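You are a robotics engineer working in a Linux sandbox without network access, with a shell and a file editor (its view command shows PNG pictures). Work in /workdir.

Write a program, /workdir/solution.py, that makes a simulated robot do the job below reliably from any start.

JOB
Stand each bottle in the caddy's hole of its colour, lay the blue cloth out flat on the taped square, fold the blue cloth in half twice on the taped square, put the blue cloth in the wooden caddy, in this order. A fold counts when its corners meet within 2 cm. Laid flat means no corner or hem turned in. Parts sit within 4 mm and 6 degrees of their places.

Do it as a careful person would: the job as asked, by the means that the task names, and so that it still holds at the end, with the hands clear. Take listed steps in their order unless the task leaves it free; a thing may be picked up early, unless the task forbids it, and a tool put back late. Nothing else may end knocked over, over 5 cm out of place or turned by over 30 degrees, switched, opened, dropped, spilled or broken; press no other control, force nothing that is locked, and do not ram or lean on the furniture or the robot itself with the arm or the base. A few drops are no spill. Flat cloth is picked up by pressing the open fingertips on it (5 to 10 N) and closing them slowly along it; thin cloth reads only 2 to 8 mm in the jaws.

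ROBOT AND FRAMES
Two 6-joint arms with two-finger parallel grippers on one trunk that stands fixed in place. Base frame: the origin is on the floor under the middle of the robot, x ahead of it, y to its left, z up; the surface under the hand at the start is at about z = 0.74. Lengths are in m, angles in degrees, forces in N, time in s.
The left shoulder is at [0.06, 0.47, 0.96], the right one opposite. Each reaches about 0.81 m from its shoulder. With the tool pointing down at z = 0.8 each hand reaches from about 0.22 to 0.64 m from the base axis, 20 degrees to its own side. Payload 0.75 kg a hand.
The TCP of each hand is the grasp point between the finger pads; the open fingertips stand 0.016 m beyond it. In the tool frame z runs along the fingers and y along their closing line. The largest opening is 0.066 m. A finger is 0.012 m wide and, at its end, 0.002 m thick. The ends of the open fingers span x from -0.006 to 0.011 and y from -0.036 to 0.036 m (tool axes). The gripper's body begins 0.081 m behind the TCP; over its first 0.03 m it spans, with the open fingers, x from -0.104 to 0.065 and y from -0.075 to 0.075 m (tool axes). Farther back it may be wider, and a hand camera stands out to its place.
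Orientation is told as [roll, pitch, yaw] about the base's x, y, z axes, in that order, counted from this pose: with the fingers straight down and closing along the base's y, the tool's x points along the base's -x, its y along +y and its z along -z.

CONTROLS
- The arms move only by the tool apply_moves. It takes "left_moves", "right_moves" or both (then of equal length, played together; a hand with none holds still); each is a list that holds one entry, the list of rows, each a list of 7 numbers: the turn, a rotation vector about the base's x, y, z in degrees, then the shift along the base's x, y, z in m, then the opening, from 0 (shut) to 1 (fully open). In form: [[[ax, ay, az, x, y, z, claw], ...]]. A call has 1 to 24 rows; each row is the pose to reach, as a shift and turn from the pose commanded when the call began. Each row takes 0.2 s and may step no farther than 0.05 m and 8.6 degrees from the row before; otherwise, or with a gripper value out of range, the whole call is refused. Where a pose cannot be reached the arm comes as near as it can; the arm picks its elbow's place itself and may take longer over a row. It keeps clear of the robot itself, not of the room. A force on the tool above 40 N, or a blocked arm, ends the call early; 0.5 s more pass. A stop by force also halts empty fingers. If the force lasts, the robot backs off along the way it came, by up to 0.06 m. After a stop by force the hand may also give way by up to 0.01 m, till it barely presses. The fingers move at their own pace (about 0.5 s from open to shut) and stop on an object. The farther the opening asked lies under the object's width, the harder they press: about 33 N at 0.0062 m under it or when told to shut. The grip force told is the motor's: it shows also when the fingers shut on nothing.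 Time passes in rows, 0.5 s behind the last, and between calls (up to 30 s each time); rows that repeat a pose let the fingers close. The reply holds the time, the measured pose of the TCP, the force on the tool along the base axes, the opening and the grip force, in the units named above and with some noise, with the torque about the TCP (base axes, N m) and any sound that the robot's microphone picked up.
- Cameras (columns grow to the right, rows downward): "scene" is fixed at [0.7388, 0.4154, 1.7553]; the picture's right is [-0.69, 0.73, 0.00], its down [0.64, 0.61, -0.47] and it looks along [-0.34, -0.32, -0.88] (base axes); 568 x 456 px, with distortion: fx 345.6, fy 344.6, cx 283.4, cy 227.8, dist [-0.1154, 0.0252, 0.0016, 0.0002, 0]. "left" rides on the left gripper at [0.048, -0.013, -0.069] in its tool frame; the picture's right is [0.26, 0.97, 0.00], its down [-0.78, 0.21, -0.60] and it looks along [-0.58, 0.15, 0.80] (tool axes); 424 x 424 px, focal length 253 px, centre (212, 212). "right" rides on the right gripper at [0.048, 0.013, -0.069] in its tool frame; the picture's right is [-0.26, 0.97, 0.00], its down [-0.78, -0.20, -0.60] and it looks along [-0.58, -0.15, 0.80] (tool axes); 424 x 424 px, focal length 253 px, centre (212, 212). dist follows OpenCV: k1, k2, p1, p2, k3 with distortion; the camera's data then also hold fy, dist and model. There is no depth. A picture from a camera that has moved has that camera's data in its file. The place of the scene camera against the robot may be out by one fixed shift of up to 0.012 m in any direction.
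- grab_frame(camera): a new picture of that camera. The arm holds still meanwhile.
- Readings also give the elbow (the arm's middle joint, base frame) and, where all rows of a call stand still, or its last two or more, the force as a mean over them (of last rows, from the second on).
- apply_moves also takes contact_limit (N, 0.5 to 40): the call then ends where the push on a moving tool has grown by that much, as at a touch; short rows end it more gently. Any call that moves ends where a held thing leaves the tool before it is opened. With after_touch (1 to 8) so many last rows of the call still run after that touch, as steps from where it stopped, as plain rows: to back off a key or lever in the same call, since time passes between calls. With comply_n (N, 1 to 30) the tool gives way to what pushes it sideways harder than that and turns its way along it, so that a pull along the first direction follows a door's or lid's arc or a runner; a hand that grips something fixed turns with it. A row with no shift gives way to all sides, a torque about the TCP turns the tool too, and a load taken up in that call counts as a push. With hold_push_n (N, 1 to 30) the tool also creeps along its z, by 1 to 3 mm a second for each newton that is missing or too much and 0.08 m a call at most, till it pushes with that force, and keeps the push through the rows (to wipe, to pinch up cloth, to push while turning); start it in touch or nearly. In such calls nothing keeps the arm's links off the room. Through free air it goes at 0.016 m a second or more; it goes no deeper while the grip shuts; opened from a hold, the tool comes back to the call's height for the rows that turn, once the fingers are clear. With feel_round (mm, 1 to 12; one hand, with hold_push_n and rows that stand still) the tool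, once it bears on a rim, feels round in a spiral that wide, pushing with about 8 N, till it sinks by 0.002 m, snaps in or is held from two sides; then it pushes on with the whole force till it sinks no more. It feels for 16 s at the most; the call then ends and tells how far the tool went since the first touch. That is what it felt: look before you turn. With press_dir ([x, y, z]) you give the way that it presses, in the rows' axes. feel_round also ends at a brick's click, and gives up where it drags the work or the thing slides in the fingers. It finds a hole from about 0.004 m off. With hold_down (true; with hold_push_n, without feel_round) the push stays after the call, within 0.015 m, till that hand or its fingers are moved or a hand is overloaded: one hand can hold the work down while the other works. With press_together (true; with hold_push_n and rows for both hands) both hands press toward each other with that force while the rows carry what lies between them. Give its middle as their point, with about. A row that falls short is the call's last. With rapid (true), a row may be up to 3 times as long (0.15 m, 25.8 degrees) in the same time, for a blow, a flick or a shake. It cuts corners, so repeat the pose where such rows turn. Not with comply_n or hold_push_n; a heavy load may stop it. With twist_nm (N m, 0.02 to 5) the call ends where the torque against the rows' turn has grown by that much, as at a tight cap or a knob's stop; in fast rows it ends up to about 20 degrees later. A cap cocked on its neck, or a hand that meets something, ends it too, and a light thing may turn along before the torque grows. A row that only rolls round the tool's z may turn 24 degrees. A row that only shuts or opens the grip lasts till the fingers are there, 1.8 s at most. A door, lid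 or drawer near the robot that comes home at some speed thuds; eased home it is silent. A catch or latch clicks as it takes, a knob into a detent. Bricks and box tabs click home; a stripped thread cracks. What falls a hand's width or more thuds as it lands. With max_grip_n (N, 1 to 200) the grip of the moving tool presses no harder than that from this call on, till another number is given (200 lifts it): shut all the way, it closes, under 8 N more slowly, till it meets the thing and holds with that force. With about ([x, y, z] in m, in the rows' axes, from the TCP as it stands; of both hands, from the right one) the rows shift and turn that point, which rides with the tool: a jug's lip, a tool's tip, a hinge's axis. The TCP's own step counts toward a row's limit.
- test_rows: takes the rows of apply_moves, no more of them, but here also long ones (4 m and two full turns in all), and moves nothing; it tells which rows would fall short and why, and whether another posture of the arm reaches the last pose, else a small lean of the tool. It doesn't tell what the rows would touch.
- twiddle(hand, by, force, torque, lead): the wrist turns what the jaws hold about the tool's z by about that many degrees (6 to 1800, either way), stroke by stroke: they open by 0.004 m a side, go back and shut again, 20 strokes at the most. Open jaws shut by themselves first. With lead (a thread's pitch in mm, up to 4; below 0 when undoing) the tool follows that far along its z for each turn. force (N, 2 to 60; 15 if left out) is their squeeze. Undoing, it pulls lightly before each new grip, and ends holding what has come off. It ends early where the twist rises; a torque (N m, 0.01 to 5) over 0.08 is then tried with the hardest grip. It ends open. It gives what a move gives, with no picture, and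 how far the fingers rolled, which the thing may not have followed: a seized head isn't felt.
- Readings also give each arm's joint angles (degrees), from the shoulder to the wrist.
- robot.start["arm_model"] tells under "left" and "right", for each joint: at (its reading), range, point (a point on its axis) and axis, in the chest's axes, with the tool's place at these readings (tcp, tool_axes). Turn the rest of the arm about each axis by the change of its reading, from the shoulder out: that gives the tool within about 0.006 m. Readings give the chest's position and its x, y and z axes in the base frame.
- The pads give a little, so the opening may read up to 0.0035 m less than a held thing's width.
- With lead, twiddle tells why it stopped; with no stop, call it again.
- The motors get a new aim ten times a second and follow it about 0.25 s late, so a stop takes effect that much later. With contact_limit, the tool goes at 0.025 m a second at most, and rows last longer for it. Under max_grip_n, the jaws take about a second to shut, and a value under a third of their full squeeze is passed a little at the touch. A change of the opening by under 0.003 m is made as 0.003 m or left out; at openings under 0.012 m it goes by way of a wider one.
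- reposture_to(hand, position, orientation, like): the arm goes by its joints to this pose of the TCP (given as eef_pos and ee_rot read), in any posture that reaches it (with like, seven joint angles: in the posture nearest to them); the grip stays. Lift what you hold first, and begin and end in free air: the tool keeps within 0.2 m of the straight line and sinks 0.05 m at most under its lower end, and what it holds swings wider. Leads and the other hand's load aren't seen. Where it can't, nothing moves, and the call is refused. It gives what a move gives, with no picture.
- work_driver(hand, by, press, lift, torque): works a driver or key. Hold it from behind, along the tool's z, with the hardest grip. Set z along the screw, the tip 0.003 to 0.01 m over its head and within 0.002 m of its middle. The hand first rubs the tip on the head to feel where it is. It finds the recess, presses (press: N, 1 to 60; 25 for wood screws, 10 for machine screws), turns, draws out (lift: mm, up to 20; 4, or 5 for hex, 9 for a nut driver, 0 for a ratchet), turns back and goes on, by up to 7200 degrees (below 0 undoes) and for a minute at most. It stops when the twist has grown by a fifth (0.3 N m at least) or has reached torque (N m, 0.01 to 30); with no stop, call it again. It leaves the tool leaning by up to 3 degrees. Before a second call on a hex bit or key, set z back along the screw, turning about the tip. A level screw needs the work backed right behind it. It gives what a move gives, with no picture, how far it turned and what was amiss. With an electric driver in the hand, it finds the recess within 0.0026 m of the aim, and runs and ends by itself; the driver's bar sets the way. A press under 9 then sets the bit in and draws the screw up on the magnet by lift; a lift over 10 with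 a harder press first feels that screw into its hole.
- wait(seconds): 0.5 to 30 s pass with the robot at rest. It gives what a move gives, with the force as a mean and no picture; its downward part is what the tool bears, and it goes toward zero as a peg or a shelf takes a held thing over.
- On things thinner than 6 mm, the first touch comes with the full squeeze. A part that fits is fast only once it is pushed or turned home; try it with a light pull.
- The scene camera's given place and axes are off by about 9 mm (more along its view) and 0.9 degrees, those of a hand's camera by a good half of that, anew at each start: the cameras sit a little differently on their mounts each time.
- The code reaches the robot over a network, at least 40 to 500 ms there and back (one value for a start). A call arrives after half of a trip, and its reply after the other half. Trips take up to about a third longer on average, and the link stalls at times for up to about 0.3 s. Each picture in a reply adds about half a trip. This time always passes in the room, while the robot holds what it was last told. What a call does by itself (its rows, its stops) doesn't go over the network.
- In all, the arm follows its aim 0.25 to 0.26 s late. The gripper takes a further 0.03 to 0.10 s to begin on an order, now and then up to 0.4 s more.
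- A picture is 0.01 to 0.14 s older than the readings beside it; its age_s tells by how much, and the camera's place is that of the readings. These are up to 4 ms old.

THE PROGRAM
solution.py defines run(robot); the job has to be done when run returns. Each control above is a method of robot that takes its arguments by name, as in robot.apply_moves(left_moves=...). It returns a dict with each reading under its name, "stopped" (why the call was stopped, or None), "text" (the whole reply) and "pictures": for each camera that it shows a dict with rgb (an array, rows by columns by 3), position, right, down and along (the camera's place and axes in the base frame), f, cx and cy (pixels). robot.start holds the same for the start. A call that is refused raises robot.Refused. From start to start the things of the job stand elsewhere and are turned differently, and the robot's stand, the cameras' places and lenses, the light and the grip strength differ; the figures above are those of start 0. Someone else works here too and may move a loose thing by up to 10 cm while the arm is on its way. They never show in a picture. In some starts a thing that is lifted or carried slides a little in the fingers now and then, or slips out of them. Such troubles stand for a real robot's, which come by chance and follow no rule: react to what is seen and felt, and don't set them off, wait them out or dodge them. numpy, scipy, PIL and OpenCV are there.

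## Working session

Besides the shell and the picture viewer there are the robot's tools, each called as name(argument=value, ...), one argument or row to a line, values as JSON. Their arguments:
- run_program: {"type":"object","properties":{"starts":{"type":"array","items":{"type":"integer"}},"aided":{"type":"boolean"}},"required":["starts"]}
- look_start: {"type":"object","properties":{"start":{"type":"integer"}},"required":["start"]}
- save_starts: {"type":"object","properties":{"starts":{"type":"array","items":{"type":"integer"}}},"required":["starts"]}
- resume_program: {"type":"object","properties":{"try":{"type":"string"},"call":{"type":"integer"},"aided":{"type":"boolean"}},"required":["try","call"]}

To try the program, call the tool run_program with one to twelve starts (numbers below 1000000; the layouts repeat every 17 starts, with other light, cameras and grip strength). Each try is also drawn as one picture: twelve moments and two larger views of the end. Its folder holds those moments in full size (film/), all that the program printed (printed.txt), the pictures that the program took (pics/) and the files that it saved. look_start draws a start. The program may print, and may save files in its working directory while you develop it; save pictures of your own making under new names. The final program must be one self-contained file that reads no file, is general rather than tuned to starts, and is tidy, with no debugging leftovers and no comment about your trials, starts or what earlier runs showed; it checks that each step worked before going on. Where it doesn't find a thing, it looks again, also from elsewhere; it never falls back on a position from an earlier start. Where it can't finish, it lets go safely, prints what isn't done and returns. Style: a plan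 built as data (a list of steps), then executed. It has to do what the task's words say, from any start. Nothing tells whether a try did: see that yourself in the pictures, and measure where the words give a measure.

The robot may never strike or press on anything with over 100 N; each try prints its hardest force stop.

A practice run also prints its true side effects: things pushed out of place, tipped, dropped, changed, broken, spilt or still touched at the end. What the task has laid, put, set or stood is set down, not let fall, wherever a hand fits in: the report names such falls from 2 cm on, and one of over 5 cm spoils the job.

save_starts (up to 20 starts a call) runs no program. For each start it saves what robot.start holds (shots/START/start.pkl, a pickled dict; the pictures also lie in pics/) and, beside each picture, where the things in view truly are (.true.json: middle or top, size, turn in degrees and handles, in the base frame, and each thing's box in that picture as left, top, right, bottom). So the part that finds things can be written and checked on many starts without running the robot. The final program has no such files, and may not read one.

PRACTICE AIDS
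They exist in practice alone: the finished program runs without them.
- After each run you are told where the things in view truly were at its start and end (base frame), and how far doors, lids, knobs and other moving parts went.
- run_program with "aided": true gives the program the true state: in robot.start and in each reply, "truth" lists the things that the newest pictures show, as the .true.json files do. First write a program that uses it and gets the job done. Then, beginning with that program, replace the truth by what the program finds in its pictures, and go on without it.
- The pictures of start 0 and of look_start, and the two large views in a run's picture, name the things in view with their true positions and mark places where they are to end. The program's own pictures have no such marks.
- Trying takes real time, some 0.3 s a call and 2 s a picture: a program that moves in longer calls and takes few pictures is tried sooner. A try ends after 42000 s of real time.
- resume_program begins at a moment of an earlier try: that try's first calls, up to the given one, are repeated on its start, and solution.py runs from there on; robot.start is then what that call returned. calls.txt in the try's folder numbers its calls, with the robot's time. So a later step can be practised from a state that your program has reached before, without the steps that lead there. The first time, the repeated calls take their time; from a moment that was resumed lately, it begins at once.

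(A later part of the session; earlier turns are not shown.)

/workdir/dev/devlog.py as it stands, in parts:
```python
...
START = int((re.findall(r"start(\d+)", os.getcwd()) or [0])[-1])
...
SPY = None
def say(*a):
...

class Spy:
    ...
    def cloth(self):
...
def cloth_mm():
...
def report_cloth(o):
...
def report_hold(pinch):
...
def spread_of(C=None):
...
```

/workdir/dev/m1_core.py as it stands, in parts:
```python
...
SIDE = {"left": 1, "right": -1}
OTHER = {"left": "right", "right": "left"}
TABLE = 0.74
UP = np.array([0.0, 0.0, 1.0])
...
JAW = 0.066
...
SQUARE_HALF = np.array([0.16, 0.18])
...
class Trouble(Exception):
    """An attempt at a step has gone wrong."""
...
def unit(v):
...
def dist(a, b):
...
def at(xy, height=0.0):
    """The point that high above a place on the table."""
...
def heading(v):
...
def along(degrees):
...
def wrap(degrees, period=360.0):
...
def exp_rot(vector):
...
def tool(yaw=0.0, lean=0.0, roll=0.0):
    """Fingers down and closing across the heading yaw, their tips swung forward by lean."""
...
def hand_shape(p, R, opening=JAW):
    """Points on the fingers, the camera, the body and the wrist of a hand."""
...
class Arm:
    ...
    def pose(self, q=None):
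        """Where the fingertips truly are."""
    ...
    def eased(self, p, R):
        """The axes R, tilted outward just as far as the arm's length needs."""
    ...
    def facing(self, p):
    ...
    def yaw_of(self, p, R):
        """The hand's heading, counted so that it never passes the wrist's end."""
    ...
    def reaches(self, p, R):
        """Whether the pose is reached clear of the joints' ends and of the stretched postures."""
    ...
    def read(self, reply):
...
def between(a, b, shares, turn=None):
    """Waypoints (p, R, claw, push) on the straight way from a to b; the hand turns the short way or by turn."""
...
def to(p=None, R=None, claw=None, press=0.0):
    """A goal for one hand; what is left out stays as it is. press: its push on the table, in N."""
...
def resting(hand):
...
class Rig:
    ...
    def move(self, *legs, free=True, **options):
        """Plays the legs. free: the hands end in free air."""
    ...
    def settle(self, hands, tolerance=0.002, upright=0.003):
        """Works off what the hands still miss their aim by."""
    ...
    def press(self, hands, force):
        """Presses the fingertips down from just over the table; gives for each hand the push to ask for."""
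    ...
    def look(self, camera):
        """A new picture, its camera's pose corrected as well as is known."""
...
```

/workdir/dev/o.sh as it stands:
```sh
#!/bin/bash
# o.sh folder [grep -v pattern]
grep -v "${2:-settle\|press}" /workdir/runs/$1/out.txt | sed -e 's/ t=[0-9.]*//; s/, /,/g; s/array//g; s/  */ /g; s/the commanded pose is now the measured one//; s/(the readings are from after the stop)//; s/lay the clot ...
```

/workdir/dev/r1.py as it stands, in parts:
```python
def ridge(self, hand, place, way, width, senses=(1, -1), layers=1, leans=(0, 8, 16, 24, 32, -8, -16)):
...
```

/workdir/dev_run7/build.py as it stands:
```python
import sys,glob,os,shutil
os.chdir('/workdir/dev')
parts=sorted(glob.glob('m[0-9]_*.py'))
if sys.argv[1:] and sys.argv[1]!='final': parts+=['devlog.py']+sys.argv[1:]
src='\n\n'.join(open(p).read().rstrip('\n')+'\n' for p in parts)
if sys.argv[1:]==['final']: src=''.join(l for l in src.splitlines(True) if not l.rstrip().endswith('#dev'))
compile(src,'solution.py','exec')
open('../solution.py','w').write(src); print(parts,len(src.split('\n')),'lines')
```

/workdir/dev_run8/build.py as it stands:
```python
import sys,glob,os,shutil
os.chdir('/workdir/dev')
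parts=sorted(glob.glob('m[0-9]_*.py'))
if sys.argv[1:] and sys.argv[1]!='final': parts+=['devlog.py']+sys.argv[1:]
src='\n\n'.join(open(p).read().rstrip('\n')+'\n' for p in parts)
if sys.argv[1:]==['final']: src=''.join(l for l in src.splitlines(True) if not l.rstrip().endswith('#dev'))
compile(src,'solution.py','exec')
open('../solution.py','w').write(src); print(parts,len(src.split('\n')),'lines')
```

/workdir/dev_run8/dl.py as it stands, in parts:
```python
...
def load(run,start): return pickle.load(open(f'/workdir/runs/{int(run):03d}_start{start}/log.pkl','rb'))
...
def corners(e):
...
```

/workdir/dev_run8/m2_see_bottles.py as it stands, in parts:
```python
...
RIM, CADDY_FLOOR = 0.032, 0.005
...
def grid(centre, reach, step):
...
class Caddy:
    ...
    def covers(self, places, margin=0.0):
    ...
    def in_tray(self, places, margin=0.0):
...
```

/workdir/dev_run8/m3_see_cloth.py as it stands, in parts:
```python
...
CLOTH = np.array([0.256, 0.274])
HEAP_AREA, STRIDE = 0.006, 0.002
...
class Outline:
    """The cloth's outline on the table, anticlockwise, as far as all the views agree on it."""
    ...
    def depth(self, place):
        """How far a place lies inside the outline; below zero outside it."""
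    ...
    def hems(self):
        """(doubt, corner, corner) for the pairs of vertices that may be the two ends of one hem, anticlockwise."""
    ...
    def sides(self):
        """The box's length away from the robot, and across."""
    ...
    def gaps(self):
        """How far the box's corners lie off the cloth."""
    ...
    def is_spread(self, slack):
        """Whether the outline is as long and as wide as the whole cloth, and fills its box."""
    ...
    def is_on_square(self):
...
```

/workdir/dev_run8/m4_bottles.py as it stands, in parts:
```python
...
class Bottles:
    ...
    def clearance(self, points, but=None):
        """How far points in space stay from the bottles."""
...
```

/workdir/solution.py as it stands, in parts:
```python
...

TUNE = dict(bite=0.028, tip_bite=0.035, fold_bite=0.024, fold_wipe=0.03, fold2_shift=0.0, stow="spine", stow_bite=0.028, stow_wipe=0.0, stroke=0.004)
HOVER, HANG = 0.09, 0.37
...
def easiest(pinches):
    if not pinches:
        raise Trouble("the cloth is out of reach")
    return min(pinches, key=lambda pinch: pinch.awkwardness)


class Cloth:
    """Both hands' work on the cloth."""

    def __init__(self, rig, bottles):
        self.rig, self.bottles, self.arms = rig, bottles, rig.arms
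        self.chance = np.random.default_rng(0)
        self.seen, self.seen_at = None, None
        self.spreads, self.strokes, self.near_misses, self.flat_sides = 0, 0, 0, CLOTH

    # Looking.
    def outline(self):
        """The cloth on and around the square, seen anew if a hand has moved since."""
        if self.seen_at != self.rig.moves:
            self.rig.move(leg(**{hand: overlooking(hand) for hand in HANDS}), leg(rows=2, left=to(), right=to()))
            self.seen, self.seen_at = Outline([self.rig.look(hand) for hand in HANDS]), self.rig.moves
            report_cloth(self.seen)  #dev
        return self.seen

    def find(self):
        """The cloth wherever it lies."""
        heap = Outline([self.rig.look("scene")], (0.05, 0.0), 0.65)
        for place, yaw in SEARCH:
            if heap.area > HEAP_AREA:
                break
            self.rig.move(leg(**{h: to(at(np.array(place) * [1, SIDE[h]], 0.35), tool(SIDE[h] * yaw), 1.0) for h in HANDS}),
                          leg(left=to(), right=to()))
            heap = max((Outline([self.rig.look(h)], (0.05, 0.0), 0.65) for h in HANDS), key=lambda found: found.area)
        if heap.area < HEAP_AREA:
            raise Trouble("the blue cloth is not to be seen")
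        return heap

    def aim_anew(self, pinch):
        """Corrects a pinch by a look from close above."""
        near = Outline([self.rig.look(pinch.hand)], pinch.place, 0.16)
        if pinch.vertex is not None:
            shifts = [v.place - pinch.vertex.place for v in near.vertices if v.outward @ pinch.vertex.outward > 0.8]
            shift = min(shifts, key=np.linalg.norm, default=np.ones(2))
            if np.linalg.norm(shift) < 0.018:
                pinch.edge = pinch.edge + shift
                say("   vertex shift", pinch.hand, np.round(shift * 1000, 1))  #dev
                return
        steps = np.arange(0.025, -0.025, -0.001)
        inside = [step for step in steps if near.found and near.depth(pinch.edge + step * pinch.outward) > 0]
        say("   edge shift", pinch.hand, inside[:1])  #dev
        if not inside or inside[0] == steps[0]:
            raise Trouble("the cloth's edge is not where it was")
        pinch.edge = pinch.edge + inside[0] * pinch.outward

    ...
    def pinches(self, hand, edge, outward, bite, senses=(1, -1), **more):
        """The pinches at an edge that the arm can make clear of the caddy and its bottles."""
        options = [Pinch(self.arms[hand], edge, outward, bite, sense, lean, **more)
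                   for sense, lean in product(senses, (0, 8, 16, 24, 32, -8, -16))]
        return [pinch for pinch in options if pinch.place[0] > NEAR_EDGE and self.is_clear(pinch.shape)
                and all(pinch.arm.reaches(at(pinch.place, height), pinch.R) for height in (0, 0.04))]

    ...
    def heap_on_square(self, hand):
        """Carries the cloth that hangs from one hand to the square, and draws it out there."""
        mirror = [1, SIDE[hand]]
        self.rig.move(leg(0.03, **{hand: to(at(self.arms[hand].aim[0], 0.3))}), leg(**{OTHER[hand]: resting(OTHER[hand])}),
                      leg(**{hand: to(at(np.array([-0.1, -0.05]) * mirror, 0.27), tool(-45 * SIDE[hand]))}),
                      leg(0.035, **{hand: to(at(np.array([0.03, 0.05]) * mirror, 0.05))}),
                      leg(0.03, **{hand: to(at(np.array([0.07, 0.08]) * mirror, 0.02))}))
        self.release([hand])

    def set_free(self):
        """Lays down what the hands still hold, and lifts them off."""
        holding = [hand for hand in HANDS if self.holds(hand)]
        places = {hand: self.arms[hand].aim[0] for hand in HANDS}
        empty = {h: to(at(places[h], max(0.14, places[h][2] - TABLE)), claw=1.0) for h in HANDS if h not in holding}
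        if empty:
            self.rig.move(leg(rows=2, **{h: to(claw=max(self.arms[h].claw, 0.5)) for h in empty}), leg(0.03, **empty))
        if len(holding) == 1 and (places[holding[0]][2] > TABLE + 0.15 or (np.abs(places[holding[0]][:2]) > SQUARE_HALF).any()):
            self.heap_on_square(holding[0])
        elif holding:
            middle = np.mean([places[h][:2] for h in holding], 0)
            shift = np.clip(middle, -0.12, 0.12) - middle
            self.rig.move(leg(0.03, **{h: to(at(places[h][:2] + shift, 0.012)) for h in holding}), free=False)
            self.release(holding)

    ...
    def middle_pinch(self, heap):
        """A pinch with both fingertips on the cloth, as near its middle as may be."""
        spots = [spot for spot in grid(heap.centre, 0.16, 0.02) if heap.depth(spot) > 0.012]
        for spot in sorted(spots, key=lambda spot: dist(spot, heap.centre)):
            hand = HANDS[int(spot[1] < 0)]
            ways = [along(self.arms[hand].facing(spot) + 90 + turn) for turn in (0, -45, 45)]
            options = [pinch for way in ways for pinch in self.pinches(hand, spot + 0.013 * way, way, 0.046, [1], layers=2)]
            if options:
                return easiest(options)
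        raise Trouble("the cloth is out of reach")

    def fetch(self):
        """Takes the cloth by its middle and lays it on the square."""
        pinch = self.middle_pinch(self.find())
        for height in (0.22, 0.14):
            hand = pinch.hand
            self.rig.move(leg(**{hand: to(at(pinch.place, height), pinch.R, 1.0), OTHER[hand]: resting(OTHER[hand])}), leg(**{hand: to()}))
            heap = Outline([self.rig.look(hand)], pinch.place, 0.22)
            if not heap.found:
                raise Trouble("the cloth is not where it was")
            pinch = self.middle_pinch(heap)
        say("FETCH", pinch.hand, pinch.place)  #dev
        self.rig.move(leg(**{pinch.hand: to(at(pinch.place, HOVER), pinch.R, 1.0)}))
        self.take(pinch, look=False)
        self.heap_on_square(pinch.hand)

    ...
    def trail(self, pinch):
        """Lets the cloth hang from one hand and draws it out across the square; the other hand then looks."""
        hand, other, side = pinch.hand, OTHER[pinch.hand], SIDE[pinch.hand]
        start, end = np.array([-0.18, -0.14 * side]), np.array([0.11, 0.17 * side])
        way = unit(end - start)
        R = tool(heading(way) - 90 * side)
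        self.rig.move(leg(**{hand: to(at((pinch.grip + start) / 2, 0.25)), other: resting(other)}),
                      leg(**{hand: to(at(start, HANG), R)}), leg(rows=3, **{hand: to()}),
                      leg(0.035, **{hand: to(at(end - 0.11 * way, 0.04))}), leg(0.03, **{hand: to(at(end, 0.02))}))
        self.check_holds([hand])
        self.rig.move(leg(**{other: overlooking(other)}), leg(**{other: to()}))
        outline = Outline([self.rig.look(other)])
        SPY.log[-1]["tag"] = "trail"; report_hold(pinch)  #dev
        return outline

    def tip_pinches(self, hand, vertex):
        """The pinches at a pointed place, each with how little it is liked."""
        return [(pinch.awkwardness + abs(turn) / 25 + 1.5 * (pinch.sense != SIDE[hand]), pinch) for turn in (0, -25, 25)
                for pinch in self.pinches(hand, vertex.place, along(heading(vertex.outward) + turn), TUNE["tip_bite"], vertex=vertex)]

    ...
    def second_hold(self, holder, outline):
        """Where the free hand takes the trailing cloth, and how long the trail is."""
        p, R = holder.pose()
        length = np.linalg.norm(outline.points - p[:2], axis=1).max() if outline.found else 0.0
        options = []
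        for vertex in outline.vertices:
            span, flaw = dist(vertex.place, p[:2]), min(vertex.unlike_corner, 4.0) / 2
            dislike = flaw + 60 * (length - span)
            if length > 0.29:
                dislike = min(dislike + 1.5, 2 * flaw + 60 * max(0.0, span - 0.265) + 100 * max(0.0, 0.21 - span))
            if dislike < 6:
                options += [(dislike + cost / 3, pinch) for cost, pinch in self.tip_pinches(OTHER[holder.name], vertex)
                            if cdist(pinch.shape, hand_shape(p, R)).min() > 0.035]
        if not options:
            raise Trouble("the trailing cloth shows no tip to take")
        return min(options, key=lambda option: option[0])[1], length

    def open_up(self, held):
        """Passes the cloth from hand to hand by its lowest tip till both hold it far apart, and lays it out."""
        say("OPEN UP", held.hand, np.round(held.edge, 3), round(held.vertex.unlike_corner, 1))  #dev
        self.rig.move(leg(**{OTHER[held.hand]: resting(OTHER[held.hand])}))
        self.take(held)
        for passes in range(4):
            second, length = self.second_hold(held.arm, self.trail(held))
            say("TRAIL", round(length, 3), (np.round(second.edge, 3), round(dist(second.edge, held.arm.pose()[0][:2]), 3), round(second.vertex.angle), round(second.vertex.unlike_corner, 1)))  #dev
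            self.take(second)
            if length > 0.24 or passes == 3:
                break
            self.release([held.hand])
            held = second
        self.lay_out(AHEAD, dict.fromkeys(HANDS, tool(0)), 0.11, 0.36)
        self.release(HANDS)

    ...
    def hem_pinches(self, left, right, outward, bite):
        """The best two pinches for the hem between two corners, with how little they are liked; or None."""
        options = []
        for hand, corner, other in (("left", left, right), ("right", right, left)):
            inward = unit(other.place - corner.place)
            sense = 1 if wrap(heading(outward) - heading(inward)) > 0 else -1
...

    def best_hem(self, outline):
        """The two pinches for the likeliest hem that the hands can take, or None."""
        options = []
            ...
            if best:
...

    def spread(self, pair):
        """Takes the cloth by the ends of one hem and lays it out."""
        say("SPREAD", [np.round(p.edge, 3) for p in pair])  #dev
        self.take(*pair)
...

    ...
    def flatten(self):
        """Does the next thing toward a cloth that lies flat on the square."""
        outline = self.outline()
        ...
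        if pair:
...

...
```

```bash
cd /workdir; dev/o.sh 008_start14 "settle\|press\|stretch\|shift\|hem \|ring\|hold \[\|entered\|close\|BOTTLES\|laid" | cut -c1-190 | sed -n 1,48p; echo; dev/o.sh 008_start18 "settle\|press\|stretch\|hem \|ring\|hold \[\|entered\|close\|BOTTLES\|laid" | cut -c1-170 | tail -22; cat dev/e8.py
```

```text
[12] calibrated [(3,np.True_),(3,np.True_)] [-0.4284 0.0021 0. ]
[13] DONE find the taped square
[17] in hole white 0.53 [0.18 0.72 0.79 1.15]
[17] rated [(0.84,'teal',[-0.171,-0.399]),(0.82,'violet',[-0.144,-0.26]),(0.81,'white',[-0.146,-0.321]),(0.77,'black',[-0.022,-0.541]),(0.49,'white',[-0.154,-0.177]),(0.46,'white',[-0.153,-0
[40] in hole white 0.75 [0.07 0.66 0.63 0.87]
[40] rated [(0.85,'teal',[-0.171,-0.399]),(0.81,'violet',[-0.144,-0.26]),(0.79,'black',[-0.022,-0.541]),(0.48,'white',[-0.159,-0.174]),(0.44,'white',[-0.153,-0.219]),(0.27,'white',[0.214,-0.
[62] in hole white 0.7 [0.06 0.63 0.64 0.79]
[62] in hole violet 0.77 [1.29 0. 1.4 0.5 ]
[62] rated [(0.84,'teal',[-0.171,-0.399]),(0.74,'black',[-0.022,-0.541]),(0.26,'white',[0.214,-0.173])]
[79] in hole white 0.7 [0.08 0.65 0.67 0.76]
[79] in hole violet 0.77 [1.32 0. 1.37 0.48]
[79] in hole teal 0.74 [1.4 1.2 0. 0.89]
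[79] rated [(0.77,'black',[-0.022,-0.541]),(0.26,'white',[0.213,-0.173])]
[112] in hole white 0.68 [0.06 0.6 0.66 0.75]
[112] in hole violet 0.75 [1.31 0. 1.34 0.48]
[112] in hole teal 0.73 [1.47 1.24 0. 0.9 ]
[112] in hole black 0.74 [1.27 0.62 0.71 0.09]
[112] rated [(0.23,'white',[0.213,-0.173])]
[112] DONE stand each bottle in its hole
[115] SURVEY open 0.32 [[222,331,1],[258,265,1],[231,388,3],[125,447,1]] area 0.09 [[113,77],0,[33,27,1,1]]
[120] FETCH left [0.2024 0.3435]
[129] shut left lean 0 off [1.2 0.1] slid out -2.6 F [-2.5 0.9 13.4]
[131] hold left op 3.7 corners at [23,87,51,115]
[137] SURVEY open 0.25 [[10,-19,3],[-84,66,6],[116,56,1],[-24,58,1]] area 0.2 [[185,136],36,[23,33,65,14]]
[137] OPEN UP right [ 0.009 -0.019] 1.1
[145] shut right lean 8 off [-0.6 -0.7] slid out -0.6 F [-7.6 -8.9 11.4]
[147] hold right op 1.8 corners at [21,117,132,68]
[151] hold right op 1.8 corners at [22,84,267,177]
[151] TRAIL 0.296 (([-0.116, 0.024]),0.297,106,1.9)
[159] shut left lean 0 off [0.4 0.9] slid out -0.8 F [-2. 4.3 11. ]
[161] hold left op 6.1 corners at [291,204,22,167]
[175] SURVEY open 0.56 [[87,-158,1],[-73,19,2],[126,140,1],[30,26,6]] area 0.53 [[243,258],42,[4,143,35,19]]
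[175] SPREAD [([-0.061, 0.008]),([ 0.076,-0.141])]
[186] STOPPED stopped in row 5 (left hand): the held thing left the tool; 
[187] shut left lean 16 off [ 2. -0.2] slid out -1.6 F [-1.7 1.5 6.4]
[187] shut right lean 16 off [0.6 0.8] slid out -0.1 F [-5.2 -2.6 6.5]
[189] hold left op 1.9 corners at [214,7,212,73]
[190] hold right op 1.3 corners at [7,212,288,176]
[191] STOPPED stopped in row 16 (right hand): the force on the tool passed its limit at 40 N ; 
[191] MISHAP  stopped in row 16 (right hand): the force on the tool passed its limit at 40 N ; 
[196] SURVEY open 0.31 [[123,-110,2],[90,108,9],[87,52,1],[144,-113,11]] area 0.29 [[102,236],19,[14,8,20,3]]
[196] OPEN UP left [0.054 0.098] 0.8
[204] shut left lean 8 off [ 0.7 -2.6] slid out -0.7 F [-3.3 1.2 12.1]
[206] hold left op 2.5 corners at [211,18,48,221]
[210] hold left op 2.7 corners at [270,132,44,236]
[210] TRAIL 0.268 (([-0.046,-0.052]),0.271,81,3.7)
[217] shut right lean 0 off [0. 0.8] slid out -1.4 F [-6.8 -8. 7.9]
[219] hold right op 1.9 corners at [20,236,252,83]

[362] ['right hand out of reach,approached as far as the arm can: row 1 (row 1: joint 2,3 at its end (1 is at the shoulder); short by 0.013 m and 7.0 degrees)','stops so 
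[364] SURVEY open 0.62 [[123,-16,6],[198,-46,1],[123,127,1],[-72,133,17]] area 0.46 [[170,261],25,[23,7,43,39]]
[364] OPEN UP right [ 0.06 -0.099] 2.2
[366] ['right hand out of reach,approached as far as the arm can: row 1 (row 1: joint 2,3 at its end (1 is at the shoulder); short by 0.022 m and 8.0 degrees)','stops so 
[368] vertex shift right [-0.4 -0.3]
[369] ['right hand out of reach,approached as far as the arm can: row 1 (row 1: joint 2,3 at its end (1 is at the shoulder); short by 0.02 m and 7.0 degrees)','stops so f
[370] ['right hand out of reach,approached as far as the arm can: row 1 (row 1: joint 2,3 at its end (1 is at the shoulder); short by 0.034 m and 7.0 degrees)','stops so 
[371] ['right hand out of reach,approached as far as the arm can: row 1 (row 1: joint 2,3 at its end (1 is at the shoulder); short by 0.034 m and 7.0 degrees)','stops so 
[372] ['right hand out of reach,approached as far as the arm can: row 1 (row 1: joint 2,3 at its end (1 is at the shoulder); short by 0.035 m and 7.0 degrees)','stops so 
[373] ['right hand out of reach,approached as far as the arm can: row 1 (row 1: joint 2,3 at its end (1 is at the shoulder); short by 0.038 m and 7.0 degrees)','stops so 
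[374] ['right hand out of reach,approached as far as the arm can: row 1 (row 1: joint 2,3 at its end (1 is at the shoulder); short by 0.007 m and 1.0 degrees)','stops so 
[375] ['right hand out of reach,approached as far as the arm can: row 1 (row 1: joint 2,3 at its end (1 is at the shoulder); short by 0.006 m and 1.0 degrees)','stops so 
[376] ['right hand out of reach,approached as far as the arm can: row 1 (row 1: joint 2,3 at its end (1 is at the shoulder); short by 0.003 m and 0.0 degrees)','stops so 
[379] shut right lean 0 off [-44.9 -7.5] slid out 2.2 F [-5.4 -4.9 -4.8]
[380] ['right hand out of reach,approached as far as the arm can: row 1 (row 1: joint 2,3 at its end (1 is at the shoulder); short by 0.011 m and 1.0 degrees)','stops so 
[381] hold right op 0.0 corners at [190,235,286,276]
[381] MISHAP  the cloth is not in the fingers
[382] ['right hand out of reach,approached as far as the arm can: row 1 (row 1: joint 2,3 at its end (1 is at the shoulder); short by 0.033 m and 7.0 degrees)','stops so 
[383] ['right hand out of reach,approached as far as the arm can: row 1 (row 1: joint 2,3 at its end (1 is at the shoulder); short by 0.015 m and 9.0 degrees)','stops so 
[385] SURVEY open 0.62 [[123,-16,6],[198,-46,1],[123,127,1],[-72,133,17]] area 0.51 [[172,261],25,[24,6,43,38]]
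[386] ['right hand out of reach,approached as far as the arm can: row 1 (row 1: joint 2,3 at its end (1 is at the shoulder); short by 0.02 m and 8.0 degrees)','stops so f
[386] real seconds 2537
_run = run
@harness
def run(robot):
    global BOTTLE_GRIP
    V, t0 = START % 17, time.time()
    TUNE.update(stow=["spine", "open", "hems", "corner"][V % 4], fold_bite=[0.02, 0.028, 0.024][V % 3], fold_wipe=[0.03, 0.0][V // 3 % 2],
                fold2_shift=[0.0, 0.2][V // 2 % 2], stroke=[0.003, 0.005][V % 2], rounds=14, late=lambda: time.time() - t0 > 4200)
    BOTTLE_GRIP = [12.0, 16.0][V // 4 % 2]
    say(TUNE, BOTTLE_GRIP)
    _run(robot)
```

```bash
cd /workdir; dev/o.sh 008_start14 "settle\|press\|stretch\|shift\|hem \|ring\|hold \[\|entered\|close\|BOTTLES\|laid\|in hole\|rated\|shut\|out of reach" | cut -c1-150 | sed -n 22,75p; echo; dev/o.sh 008_start18 "settle\|press\|stretch\|hem \|ring\|hold \[\|entered\|close\|BOTTLES\|laid\|in hole\|rated\|shut\|out of reach\|shift" | cut -c1-150 | tail -40; python3 - <<'E'
import pickle,numpy as np
c=pickle.load(open('/workdir/runs/008_start18/calls.pkl','rb'))['calls']
for i,(n,k,r) in enumerate(c):
    if 'out of reach' in r.get('text',''):
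        print(i+1, r['right_joint angles'], r['right_eef_pos'], c[i-1][2].get('right_joint angles')); 
        if i>300: break
E
```

```text
[210] hold left op 2.7 corners at [270,132,44,236]
[210] TRAIL 0.268 (([-0.046,-0.052]),0.271,81,3.7)
[219] hold right op 1.9 corners at [20,236,252,83]
[234] SURVEY open 0.56 [[128,-152,8],[12,73,6],[61,118,1],[-73,-11,14]] area 0.52 [[203,310],6,[103,14,9,106]]
[234] SPREAD [([-0.063,-0.017]),([ 0.115,-0.142])]
[245] hold left op 2.1 corners at [221,95,171,22]
[246] hold right op 1.8 corners at [6,225,271,209]
[248] STOPPED stopped in row 2 (left hand): the force on the tool passed its limit at 40 N ; 
[248] MISHAP  stopped in row 2 (left hand): the force on the tool passed its limit at 40 N ; 
[249] STOPPED stopped in row 2 (left hand): the force on the tool passed its limit at 40 N ; 
[250] STOPPED stopped in row 2 (left hand): the force on the tool passed its limit at 40 N ; 
[251] STOPPED stopped in row 2 (left hand): the force on the tool passed its limit at 40 N ; 
[254] SURVEY open 0.37 [[183,-153,23],[152,-26,5],[229,176,36],[156,24,30]] area 0.24 [[104,268],0,[18,67,2,18]]
[259] FETCH left [0.1834 0.0802]
[264] STOPPED stopped in row 2 (left hand): the force on the tool passed its limit at 40 N ; 
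[264] MISHAP  stopped in row 2 (left hand): the force on the tool passed its limit at 40 N ; 
[265] STOPPED stopped in row 6 (left hand): the force on the tool passed its limit at 40 N ; 
[266] STOPPED stopped in row 2 (left hand): the force on the tool passed its limit at 40 N ; 
[267] STOPPED stopped in row 2 (left hand): the force on the tool passed its limit at 40 N ; 
[270] SURVEY open 0.37 [[183,-153,23],[152,-26,5],[229,176,36],[156,24,30]] area 0.25 [[106,380],-11,[57,32,22,79]]
[275] FETCH left [0.1874 0.0749]
[282] STOPPED stopped in row 3 (left hand): the force on the tool passed its limit at 40 N ; 
[282] MISHAP  stopped in row 3 (left hand): the force on the tool passed its limit at 40 N ; 
[283] STOPPED stopped in row 1 (left hand): the force on the tool passed its limit at 40 N ; 
[287] SURVEY open 0.37 [[183,-153,23],[152,-26,5],[229,176,36],[156,24,30]] area 0.32 [[104,370],-5,[49,44,4,68]]
[292] FETCH left [0.1692 0.0558]
[299] STOPPED stopped in row 2 (left hand): the force on the tool passed its limit at 40 N ; 
[299] MISHAP  stopped in row 2 (left hand): the force on the tool passed its limit at 40 N ; 
[303] SURVEY open 0.37 [[183,-153,23],[152,-26,5],[229,176,36],[156,24,30]] area 0.32 [[105,366],-5,[45,39,4,67]]
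[308] FETCH left [0.1727 0.0652]
[313] STOPPED stopped in row 2 (left hand): the force on the tool passed its limit at 40 N ; 
[313] MISHAP  stopped in row 2 (left hand): the force on the tool passed its limit at 40 N ; 
[315] STOPPED stopped in row 2 (left hand): the force on the tool passed its limit at 40 N ; 
[315] MISHAP  stopped in row 2 (left hand): the force on the tool passed its limit at 40 N ; 
[319] SURVEY open 0.37 [[183,-153,23],[152,-26,5],[229,176,36],[156,24,30]] area 0.31 [[105,366],-5,[46,33,4,67]]
[324] FETCH left [0.1729 0.0542]
[336] hold left op 0.0 corners at [299,224,183,178]
[336] MISHAP  the cloth is not in the fingers
[337] STOPPED stopped in row 5 (left hand): the force on the tool passed its limit at 40 N ; 
[339] STOPPED stopped in row 2 (left hand): the force on the tool passed its limit at 40 N ; 
[339] MISHAP  stopped in row 2 (left hand): the force on the tool passed its limit at 40 N ; 
[340] STOPPED stopped in row 2 (left hand): the force on the tool passed its limit at 40 N ; 
[342] STOPPED stopped in row 2 (left hand): the force on the tool passed its limit at 40 N ; 
[342] MISHAP  stopped in row 2 (left hand): the force on the tool passed its limit at 40 N ; 
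[343] STOPPED stopped in row 2 (left hand): the force on the tool passed its limit at 40 N ; 
[347] SURVEY open 0.37 [[183,-153,23],[152,-26,5],[229,176,36],[156,24,30]] area 0.32 [[93,323],2,[17,48,4,35]]
[351] STOPPED stopped in row 2 (left hand): the force on the tool passed its limit at 40 N ; 
[351] MISHAP  stopped in row 2 (left hand): the force on the tool passed its limit at 40 N ; 
[355] SURVEY open 0.37 [[183,-153,23],[152,-26,5],[229,176,36],[156,24,30]] area 0.3 [[89,325],2,[19,43,4,35]]
[356] real seconds 2322

[238] STOPPED stopped in row 20 (right hand): the arm was blocked; 
[238] MISHAP  stopped in row 20 (right hand): the arm was blocked; 
[241] STOPPED stopped in row 9 (right hand): the force on the tool passed its limit at 40 N ; 
[241] MISHAP  stopped in row 9 (right hand): the force on the tool passed its limit at 40 N ; 
[245] SURVEY open 0.7 [[109,-57,3],[177,-122,1],[135,128,1],[-84,96,15]] area 0.61 [[236,253],11,[85,5,6,9]]
[245] SPREAD [([0.119,0.123]),([-0.076, 0.08 ])]
[248] MISHAP  row 1 steps farther than a row can; nothing moved
[252] SURVEY open 0.7 [[109,-57,3],[177,-122,1],[135,128,1],[-84,96,15]] area 0.65 [[236,253],11,[85,5,6,8]]
[252] SPREAD [([0.118,0.123]),([-0.077, 0.082])]
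[269] hold left op 0.0 corners at [291,371,199,178]
[270] hold right op 0.0 corners at [234,266,334,300]
[270] MISHAP  the cloth is not in the fingers
[272] STOPPED stopped in row 5 (right hand): the arm was blocked; 
[272] MISHAP  stopped in row 5 (right hand): the arm was blocked; 
[276] SURVEY open 0.7 [[109,-57,3],[177,-122,1],[135,128,1],[-84,96,15]] area 0.62 [[240,256],11,[90,7,5,9]]
[276] SPREAD [([0.119,0.124]),([-0.078, 0.086])]
[279] MISHAP  the cloth's edge is not where it was
[283] SURVEY open 0.7 [[109,-57,3],[177,-122,1],[135,128,1],[-84,96,15]] area 0.67 [[243,257],11,[93,6,5,9]]
[283] OPEN UP left [0.134 0.127] 0.4
[294] hold left op 1.7 corners at [160,216,2,197]
[298] hold left op 1.8 corners at [175,229,3,207]
[298] TRAIL 0.265 (([ 0.045,-0.101]),0.265,113,2.0)
[314] hold right op 0.0 corners at [160,204,273,257]
[314] MISHAP  the cloth is not in the fingers
[318] STOPPED stopped in row 7 (right hand): the force on the tool passed its limit at 40 N ; 
[318] MISHAP  stopped in row 7 (right hand): the force on the tool passed its limit at 40 N ; 
[322] SURVEY open 0.62 [[123,-16,6],[198,-46,1],[123,127,1],[-72,133,17]] area 0.52 [[195,264],25,[45,5,46,9]]
[322] OPEN UP right [ 0.061 -0.098] 2.2
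[339] hold right op 0.0 corners at [197,242,292,278]
[339] MISHAP  the cloth is not in the fingers
[343] SURVEY open 0.62 [[123,-16,6],[198,-46,1],[123,127,1],[-72,133,17]] area 0.43 [[161,256],21,[15,8,43,23]]
[343] OPEN UP right [ 0.061 -0.098] 2.3
[360] hold right op 0.0 corners at [190,235,287,276]
[360] MISHAP  the cloth is not in the fingers
[364] SURVEY open 0.62 [[123,-16,6],[198,-46,1],[123,127,1],[-72,133,17]] area 0.46 [[170,261],25,[23,7,43,39]]
[364] OPEN UP right [ 0.06 -0.099] 2.2
[381] hold right op 0.0 corners at [190,235,286,276]
[381] MISHAP  the cloth is not in the fingers
[385] SURVEY open 0.62 [[123,-16,6],[198,-46,1],[123,127,1],[-72,133,17]] area 0.51 [[172,261],25,[24,6,43,38]]
[386] real seconds 2537
167 [9.8, -19.6, 0.0, 106.7, 2.8, 92.1, -35.2] [0.3123, -0.4161, 1.0787] [9.8, -19.6, 0.0, 106.7, 2.8, 92.1, -35.2]
239 [38.5, 67.8, 0.0, 4.1, 19.8, 102.9, -53.9] [0.4884, -0.0448, 0.9235] [38.6, 67.4, 0.0, 2.5, 20.1, 104.1, -53.5]
240 [38.0, 66.1, 0.0, 5.5, 19.4, 102.0, -54.5] [0.4945, -0.0483, 0.9339] [38.5, 67.8, 0.0, 4.1, 19.8, 102.9, -53.9]
242 [36.7, 61.8, 0.0, 3.0, 17.1, 123.5, -46.6] [0.4572, -0.1129, 0.9862] [36.4, 61.9, 0.0, 1.0, 17.0, 125.3, -45.9]
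243 [36.7, 61.8, 0.0, 2.4, 17.1, 123.7, -46.5] [0.4573, -0.1131, 0.9887] [36.7, 61.8, 0.0, 3.0, 17.1, 123.5, -46.6]
246 [36.7, 61.8, 0.0, 3.1, 17.1, 123.7, -46.5] [0.4567, -0.1133, 0.9862] None
249 [37.2, 61.9, 0.0, 2.3, 16.5, 123.6, -45.0] [0.456, -0.1103, 0.9875] None
250 [37.5, 61.7, 0.0, 2.2, 16.1, 123.2, -44.3] [0.4554, -0.1077, 0.989] [37.2, 61.9, 0.0, 2.3, 16.5, 123.6, -45.0]
253 [37.6, 61.7, 0.0, 2.9, 16.0, 122.9, -44.2] [0.4553, -0.1075, 0.986] None
256 [37.8, 61.4, 0.0, 1.9, 15.9, 122.9, -43.4] [0.4547, -0.1055, 0.9936] None
257 [38.1, 61.1, 0.0, 1.8, 15.4, 122.5, -42.9] [0.4547, -0.1031, 0.9958] [37.8, 61.4, 0.0, 1.9, 15.9, 122.9, -43.4]
258 [38.5, 61.1, 0.0, 1.8, 15.1, 122.5, -42.3] [0.4533, -0.1017, 0.9955] [38.1, 61.1, 0.0, 1.8, 15.4, 122.5, -42.9]
259 [38.8, 61.4, 0.0, 2.5, 14.5, 121.8, -41.8] [0.4533, -0.0989, 0.9895] [38.5, 61.1, 0.0, 1.8, 15.1, 122.5, -42.3]
260 [38.9, 61.4, 0.0, 2.4, 14.5, 121.5, -41.2] [0.4538, -0.0979, 0.9901] [38.8, 61.4, 0.0, 2.5, 14.5, 121.8, -41.8]
261 [39.0, 61.3, 0.0, 2.5, 14.1, 121.5, -41.2] [0.4541, -0.0982, 0.9904] [38.9, 61.4, 0.0, 2.4, 14.5, 121.5, -41.2]
263 [39.0, 61.8, 0.0, 3.0, 13.6, 121.8, -41.2] [0.4538, -0.0996, 0.9831] [39.0, 61.8, 0.0, 2.9, 13.6, 121.8, -41.2]
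268 [38.6, 59.5, 0.0, 9.2, 13.7, 118.9, -42.3] [0.4563, -0.101, 0.9769] [39.0, 62.6, 0.0, 4.2, 13.9, 121.0, -41.3]
272 [52.1, 71.6, 0.0, 2.1, -22.3, 110.3, 24.3] [0.4684, -0.0611, 0.8968] [52.1, 71.3, 0.0, 1.8, -22.3, 110.3, 24.4]
273 [52.1, 71.6, 0.0, 2.5, -22.3, 110.1, 24.3] [0.4683, -0.0612, 0.8942] [52.1, 71.6, 0.0, 2.1, -22.3, 110.3, 24.3]
274 [52.1, 71.6, 0.0, 2.6, -22.3, 110.1, 24.3] [0.4683, -0.0613, 0.894] [52.1, 71.6, 0.0, 2.5, -22.3, 110.1, 24.3]
277 [52.1, 71.6, 0.0, 2.6, -22.3, 110.1, 24.3] [0.4683, -0.0612, 0.894] None
280 [52.1, 71.6, 0.0, 2.7, -22.3, 110.1, 24.3] [0.4683, -0.0612, 0.8941] None
281 [52.1, 71.6, 0.0, 2.7, -22.4, 110.1, 24.3] [0.4683, -0.0612, 0.8941] [52.1, 71.6, 0.0, 2.7, -22.3, 110.1, 24.3]
284 [52.1, 71.5, 0.0, 2.8, -22.4, 110.0, 24.4] [0.4684, -0.0612, 0.8942] None
295 [52.1, 71.2, 0.0, 2.9, -22.4, 109.9, 24.4] [0.4688, -0.0608, 0.8967] None
296 [52.1, 71.2, 0.0, 2.9, -22.4, 109.9, 24.4] [0.4688, -0.0608, 0.8969] [52.1, 71.2, 0.0, 2.9, -22.4, 109.9, 24.4]
297 [52.1, 71.2, 0.0, 2.9, -22.4, 109.9, 24.4] [0.4688, -0.0608, 0.8969] [52.1, 71.2, 0.0, 2.9, -22.4, 109.9, 24.4]
299 [52.1, 71.2, 0.0, 2.9, -22.4, 109.9, 24.4] [0.4688, -0.0608, 0.8972] None
302 [51.9, 71.0, 0.0, 2.8, -21.5, 109.5, 26.9] [0.47, -0.0596, 0.8977] None
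```

```bash
cd /workdir/dev; mkdir -p old && cp m5_cloth.py old/m5_cloth_v2.py; cat > m5_cloth.py <<'E'
# ---------------------------------------------------------------- handling the cloth

TUNE = dict(bites=(0.02,), tip_bite=0.028, landings="C", fold="P", theta=22, insist=True, stow_bite=0.028, leans=(30, -22))
HOVER, HANG = 0.09, 0.37
INSET, PRESS, LAYER = 0.016, 7.0, 0.002
TABLE_EDGE = -0.21
# A ridge is pinched up this wide and this far from the cloth's edge; with two layers in it, it reads thicker than DOUBLE.
RIDGE, RIDGE_INSET, DOUBLE = 0.039, 0.02, 0.0028
# Where the left hand goes to look for the cloth, and the right hand likewise: place and heading.
SEARCH = (((-0.05, 0.3), 0), ((-0.05, 0.12), -30), ((-0.08, 0.5), 40))


def overlooking(hand):
    return to([-0.08, SIDE[hand] * 0.21, TABLE + 0.35], tool(-SIDE[hand] * 90, 10), 1.0)


def tilted(R, way, degrees):
    """The axes R with the wrist swung toward the heading way."""
    return exp_rot(np.radians(degrees) * np.r_[along(way + 90), 0]) @ R


class Pinch:
    """Where and how a hand presses its open fingertips down, inset from a place on the cloth's edge."""

    def __init__(self, arm, edge, outward, inset, opening, yaw, lean, layers):
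        self.arm, self.hand, self.edge, self.outward, self.inset = arm, arm.name, edge, outward, inset
        self.opening, self.yaw, self.lean, self.layers = opening, yaw, lean, layers
        self.R, self.vertex, self.berth = tool(yaw, lean), None, 0.0

    @property
    def place(self):
        return self.edge - self.inset * self.outward

    @cached_property
    def shape(self):
        return hand_shape(at(self.place), self.R, self.opening)

    @property
    def awkwardness(self):
        return abs(self.lean) / 20 + max(0.0, abs(wrap(self.yaw - self.arm.facing(self.place))) - 100) / 40


class EdgePinch(Pinch):
    """One fingertip on the table beside the cloth's edge, the other bite inside it. sense: which finger is outside."""

    def __init__(self, arm, edge, outward, bite, sense, lean, layers=1, vertex=None):
        opening = min(JAW, bite + 0.02)
        super().__init__(arm, edge, outward, bite - opening / 2, opening, heading(outward) - 90 * sense, lean, layers)
        self.R, self.bite, self.sense, self.vertex = tilted(self.R, heading(outward), 1 + layers), bite, sense, vertex


class RidgePinch(Pinch):
    """Both fingertips on the cloth, on either side of a line that is to become a fold."""

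    def __init__(self, arm, edge, outward, yaw, lean, layers):
        super().__init__(arm, edge, outward, RIDGE_INSET, RIDGE, yaw, lean, layers)
        self.berth = 0.02


def easiest(pinches):
    if not pinches:
        raise Trouble("the cloth is out of reach")
    return min(pinches, key=lambda pinch: pinch.awkwardness)


class Carry:
    """The hands that hold the cloth, moved as one. way: the heading across the held edge or ridge."""

    def __init__(self, arms, way, stretch=0.0):
        self.middle, self.way = np.mean([arm.aim[0][:2] for arm in arms], 0), way
        self.holds = {}
        for arm in arms:
            offset = np.r_[arm.aim[0][:2] - self.middle, 0]
            self.holds[arm.name] = offset + stretch / 2 * unit(offset), arm.aim[1]

    def leg(self, middle, height, way, tilt=0.0, step=0.025):
        turn = exp_rot(np.radians(way - self.way) * UP)
        return leg(step, **{hand: to(at(middle, height) + turn @ offset, tilted(turn @ R, way, tilt))
                            for hand, (offset, R) in self.holds.items()})

    def hoist(self, height, goal, way, tilt=0.0):
        """The legs that lift the cloth till it hangs free, and swing it round to a place."""
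        shares = np.linspace(0, 1, 5)
        return [self.leg(self.middle, 0.5 * height, self.way),
                *(self.leg(self.middle + s * (goal - self.middle), height, self.way + s * (way - self.way), s * tilt) for s in shares),
                leg(rows=2, **{hand: to() for hand in self.holds})]


class Cloth:
    """Both hands' work on the cloth."""

    def __init__(self, rig, bottles):
        self.rig, self.bottles, self.arms = rig, bottles, rig.arms
        self.chance = np.random.default_rng(START)
        self.seen, self.seen_at = None, None
        self.spreads, self.near_misses, self.thin_ridges, self.flat_sides = 0, 0, 0, CLOTH

    # Looking.

    def outline(self):
        """The cloth on and around the square, seen anew if a hand has moved since."""
        if self.seen_at != self.rig.moves:
            self.rig.move(leg(**{hand: overlooking(hand) for hand in HANDS}), leg(rows=2, left=to(), right=to()))
            self.seen, self.seen_at = Outline([self.rig.look(hand) for hand in HANDS]), self.rig.moves
            report_cloth(self.seen)  #dev
        return self.seen

    def find(self):
        """The cloth wherever it lies."""
        heap = Outline([self.rig.look("scene")], (0.05, 0.0), 0.65)
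        for place, yaw in SEARCH:
            if heap.area > HEAP_AREA:
                break
            self.rig.move(leg(**{h: to(at(np.array(place) * [1, SIDE[h]], 0.35), tool(SIDE[h] * yaw), 1.0) for h in HANDS}),
                          leg(left=to(), right=to()))
            heap = max((Outline([self.rig.look(h)], (0.05, 0.0), 0.65) for h in HANDS), key=lambda found: found.area)
        if heap.area < HEAP_AREA:
            raise Trouble("the blue cloth is not to be seen")
        return heap

    def aim_anew(self, pinch):
        """Corrects a pinch by a look from close above."""
        near = Outline([self.rig.look(pinch.hand)], pinch.place, 0.16)
        SPY.log[-1]["tag"] = "hover"  #dev
        if pinch.vertex is not None:
            shifts = [v.place - pinch.vertex.place for v in near.vertices if v.outward @ pinch.vertex.outward > 0.8]
            shift = min(shifts, key=np.linalg.norm, default=np.ones(2))
            if np.linalg.norm(shift) < 0.018:
                pinch.edge = pinch.edge + shift
                say("   vertex shift", pinch.hand, np.round(shift * 1000, 1))  #dev
                return
        steps = np.arange(0.025, -0.025, -0.001)
        inside = [step for step in steps if near.found and near.depth(pinch.edge + step * pinch.outward) > 0]
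        say("   edge shift", pinch.hand, np.round(inside[:1], 3))  #dev
        if not inside or inside[0] == steps[0]:
            raise Trouble("the cloth's edge is not where it was")
        pinch.edge = pinch.edge + inside[0] * pinch.outward

    # Pinching.

    def pinches(self, hand, edge, outward, bite, senses=(1, -1), **more):
        """The pinches at an edge that the arm can make clear of the caddy and its bottles."""
        options = [EdgePinch(self.arms[hand], edge, outward, bite, sense, lean, **more)
                   for sense, lean in product(senses, (0, 8, 16, 24, 32, -8, -16))]
        return [pinch for pinch in options if pinch.place[0] > TABLE_EDGE + 0.02 and self.is_clear(pinch.shape)
                and all(pinch.arm.reaches(at(pinch.place, height), pinch.R) for height in (0, 0.04))]

    def is_clear(self, shape):
        caddy, low = self.bottles.caddy, shape[shape[:, 2] < TABLE + RIM + 0.008, :2]
        return self.bottles.clearance(shape) > 0.012 and not (caddy.covers(low, 0.008) & ~caddy.in_tray(low, -0.008)).any()

    def holds(self, hand):
        return self.arms[hand].claw < 0.01 and self.arms[hand].opening > 0.0004

    def check_holds(self, hands):
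        if not all(self.holds(hand) for hand in hands):
            raise Trouble("the cloth is not in the fingers")

    def approach(self, *pinches):
        """Goes over the places to pinch and looks at them again."""
        self.rig.move(leg(**{p.hand: to(at(p.place + p.berth * p.outward, HOVER), p.R, 1.0) for p in pinches}),
                      leg(**{p.hand: to() for p in pinches}))
        for pinch in pinches:
            self.aim_anew(pinch)

    def take(self, *pinches, least=None, force=PRESS):
        """Presses the open fingertips down, shuts them slowly and lifts a little; least: what each must then read."""
        rig, hands = self.rig, [pinch.hand for pinch in pinches]

        def at_height(height):
            floors = {p: p.layers * LAYER / 2 + CADDY_FLOOR * self.bottles.caddy.in_tray(p.place) for p in pinches}
            return {p.hand: to(at(p.place, floors[p] + height), p.R, p.opening / JAW) for p in pinches}

        rig.move(leg(0.03, **at_height(0.02)), leg(0.01, **at_height(0.007)))
        rig.settle(hands, 0.0015)
        rig.move(leg(**at_height(0.0)), free=False)
        push = rig.press(hands, force)
        start = {p.hand: p.arm.pose()[0][:2] for p in pinches}  #dev
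        for rows in (6, 2, 1):
            with suppress(Stopped):
                rig.move(leg(rows=rows, **{h: to(claw=0.0, press=push[h]) for h in hands}),
                         leg(rows=2, **{h: to(press=push[h]) for h in hands}), free=False, max_grip_n=200)
                break
        for p in pinches:  #dev
            say("   shut", p.hand, "lean", p.lean, "op", round(p.arm.opening * 1000, 1), "off", np.round((start[p.hand] - p.place) * 1000, 1), "slid", np.round((p.arm.pose()[0][:2] - start[p.hand]) * 1000, 1), "F", p.arm.force)  #dev
        if not all(self.holds(h) and self.arms[h].opening > (least or {}).get(h, 0.0) for h in hands):
            [rig.look(h, "missed") for h in hands]  #dev
            rig.move(leg(rows=5, **{p.hand: to(claw=p.opening / JAW, press=push[p.hand]) for p in pinches}),
                     leg(**{h: to(press=push[h]) for h in hands}), leg(0.015, **at_height(0.03)), free=False)
            raise Trouble("the fingers have not caught the cloth")
        rig.move(leg(0.012, rows=2, **{h: to(at(self.arms[h].pose()[0], 0.026)) for h in hands}))
        for pinch in pinches:  #dev
            rig.look(pinch.hand, "up"); report_hold(pinch)  #dev
        self.check_holds(hands)

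    def let_go(self, hands):
        """Opens the fingers a little and draws them off the cloth, the way they point."""
        def drawn(back, rise, opening):
            return {h: to(self.arms[h].aim[0] - back * self.arms[h].pose()[1][:, 2] + rise * UP, claw=opening / JAW) for h in hands}

        say("   set", cloth_mm(), spread_of(), "tilt", [np.round(np.degrees(np.arcsin(self.arms[h].pose()[1][:2, 2]))).tolist() for h in hands])  #dev
        self.rig.move(leg(rows=2, **drawn(0, 0.002, 0.014)), leg(**{h: to() for h in hands}), leg(0.012, **drawn(0.035, 0.002, 0.014)),
                      leg(0.03, **drawn(0.05, 0.06, 0.03)), free=False)
        [self.rig.look(h, "off") for h in hands]  #dev

    def release(self, hands, way, wipe=0.0, opening=0.046, lift=HOVER):
        def opened(advance, rise=0.0):
            goals = {}
            for hand in hands:
                p, R = self.arms[hand].aim
                p = p + np.r_[way, 0] * (opening / 2 + advance)
                slope = abs(self.arms[hand].eased(p, R)[2, 1])
                goals[hand] = to(p + (rise + slope * opening / 2) * UP, claw=opening / JAW)
            return goals

        self.rig.move(leg(rows=3, **opened(0.0)), leg(0.012, rows=2, **opened(wipe)), leg(0.025, **opened(wipe, lift)), free=False)
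        [self.rig.look(h, "off") for h in hands]  #dev

    def heap_on_square(self, hand):
        """Carries the cloth that hangs from one hand to the square, and draws it out there."""
        mirror = [1, SIDE[hand]]
        self.rig.move(leg(0.03, **{hand: to(at(self.arms[hand].aim[0], 0.3))}), leg(**{OTHER[hand]: resting(OTHER[hand])}),
                      leg(**{hand: to(at(np.array([-0.1, -0.05]) * mirror, 0.27), tool(-45 * SIDE[hand]))}),
                      leg(0.035, **{hand: to(at(np.array([0.03, 0.05]) * mirror, 0.05))}),
                      leg(0.03, **{hand: to(at(np.array([0.07, 0.08]) * mirror, 0.02))}))
        self.let_go([hand])

    def set_free(self):
        """Lays down what the hands still hold, and lifts them off."""
        holding = [hand for hand in HANDS if self.holds(hand)]
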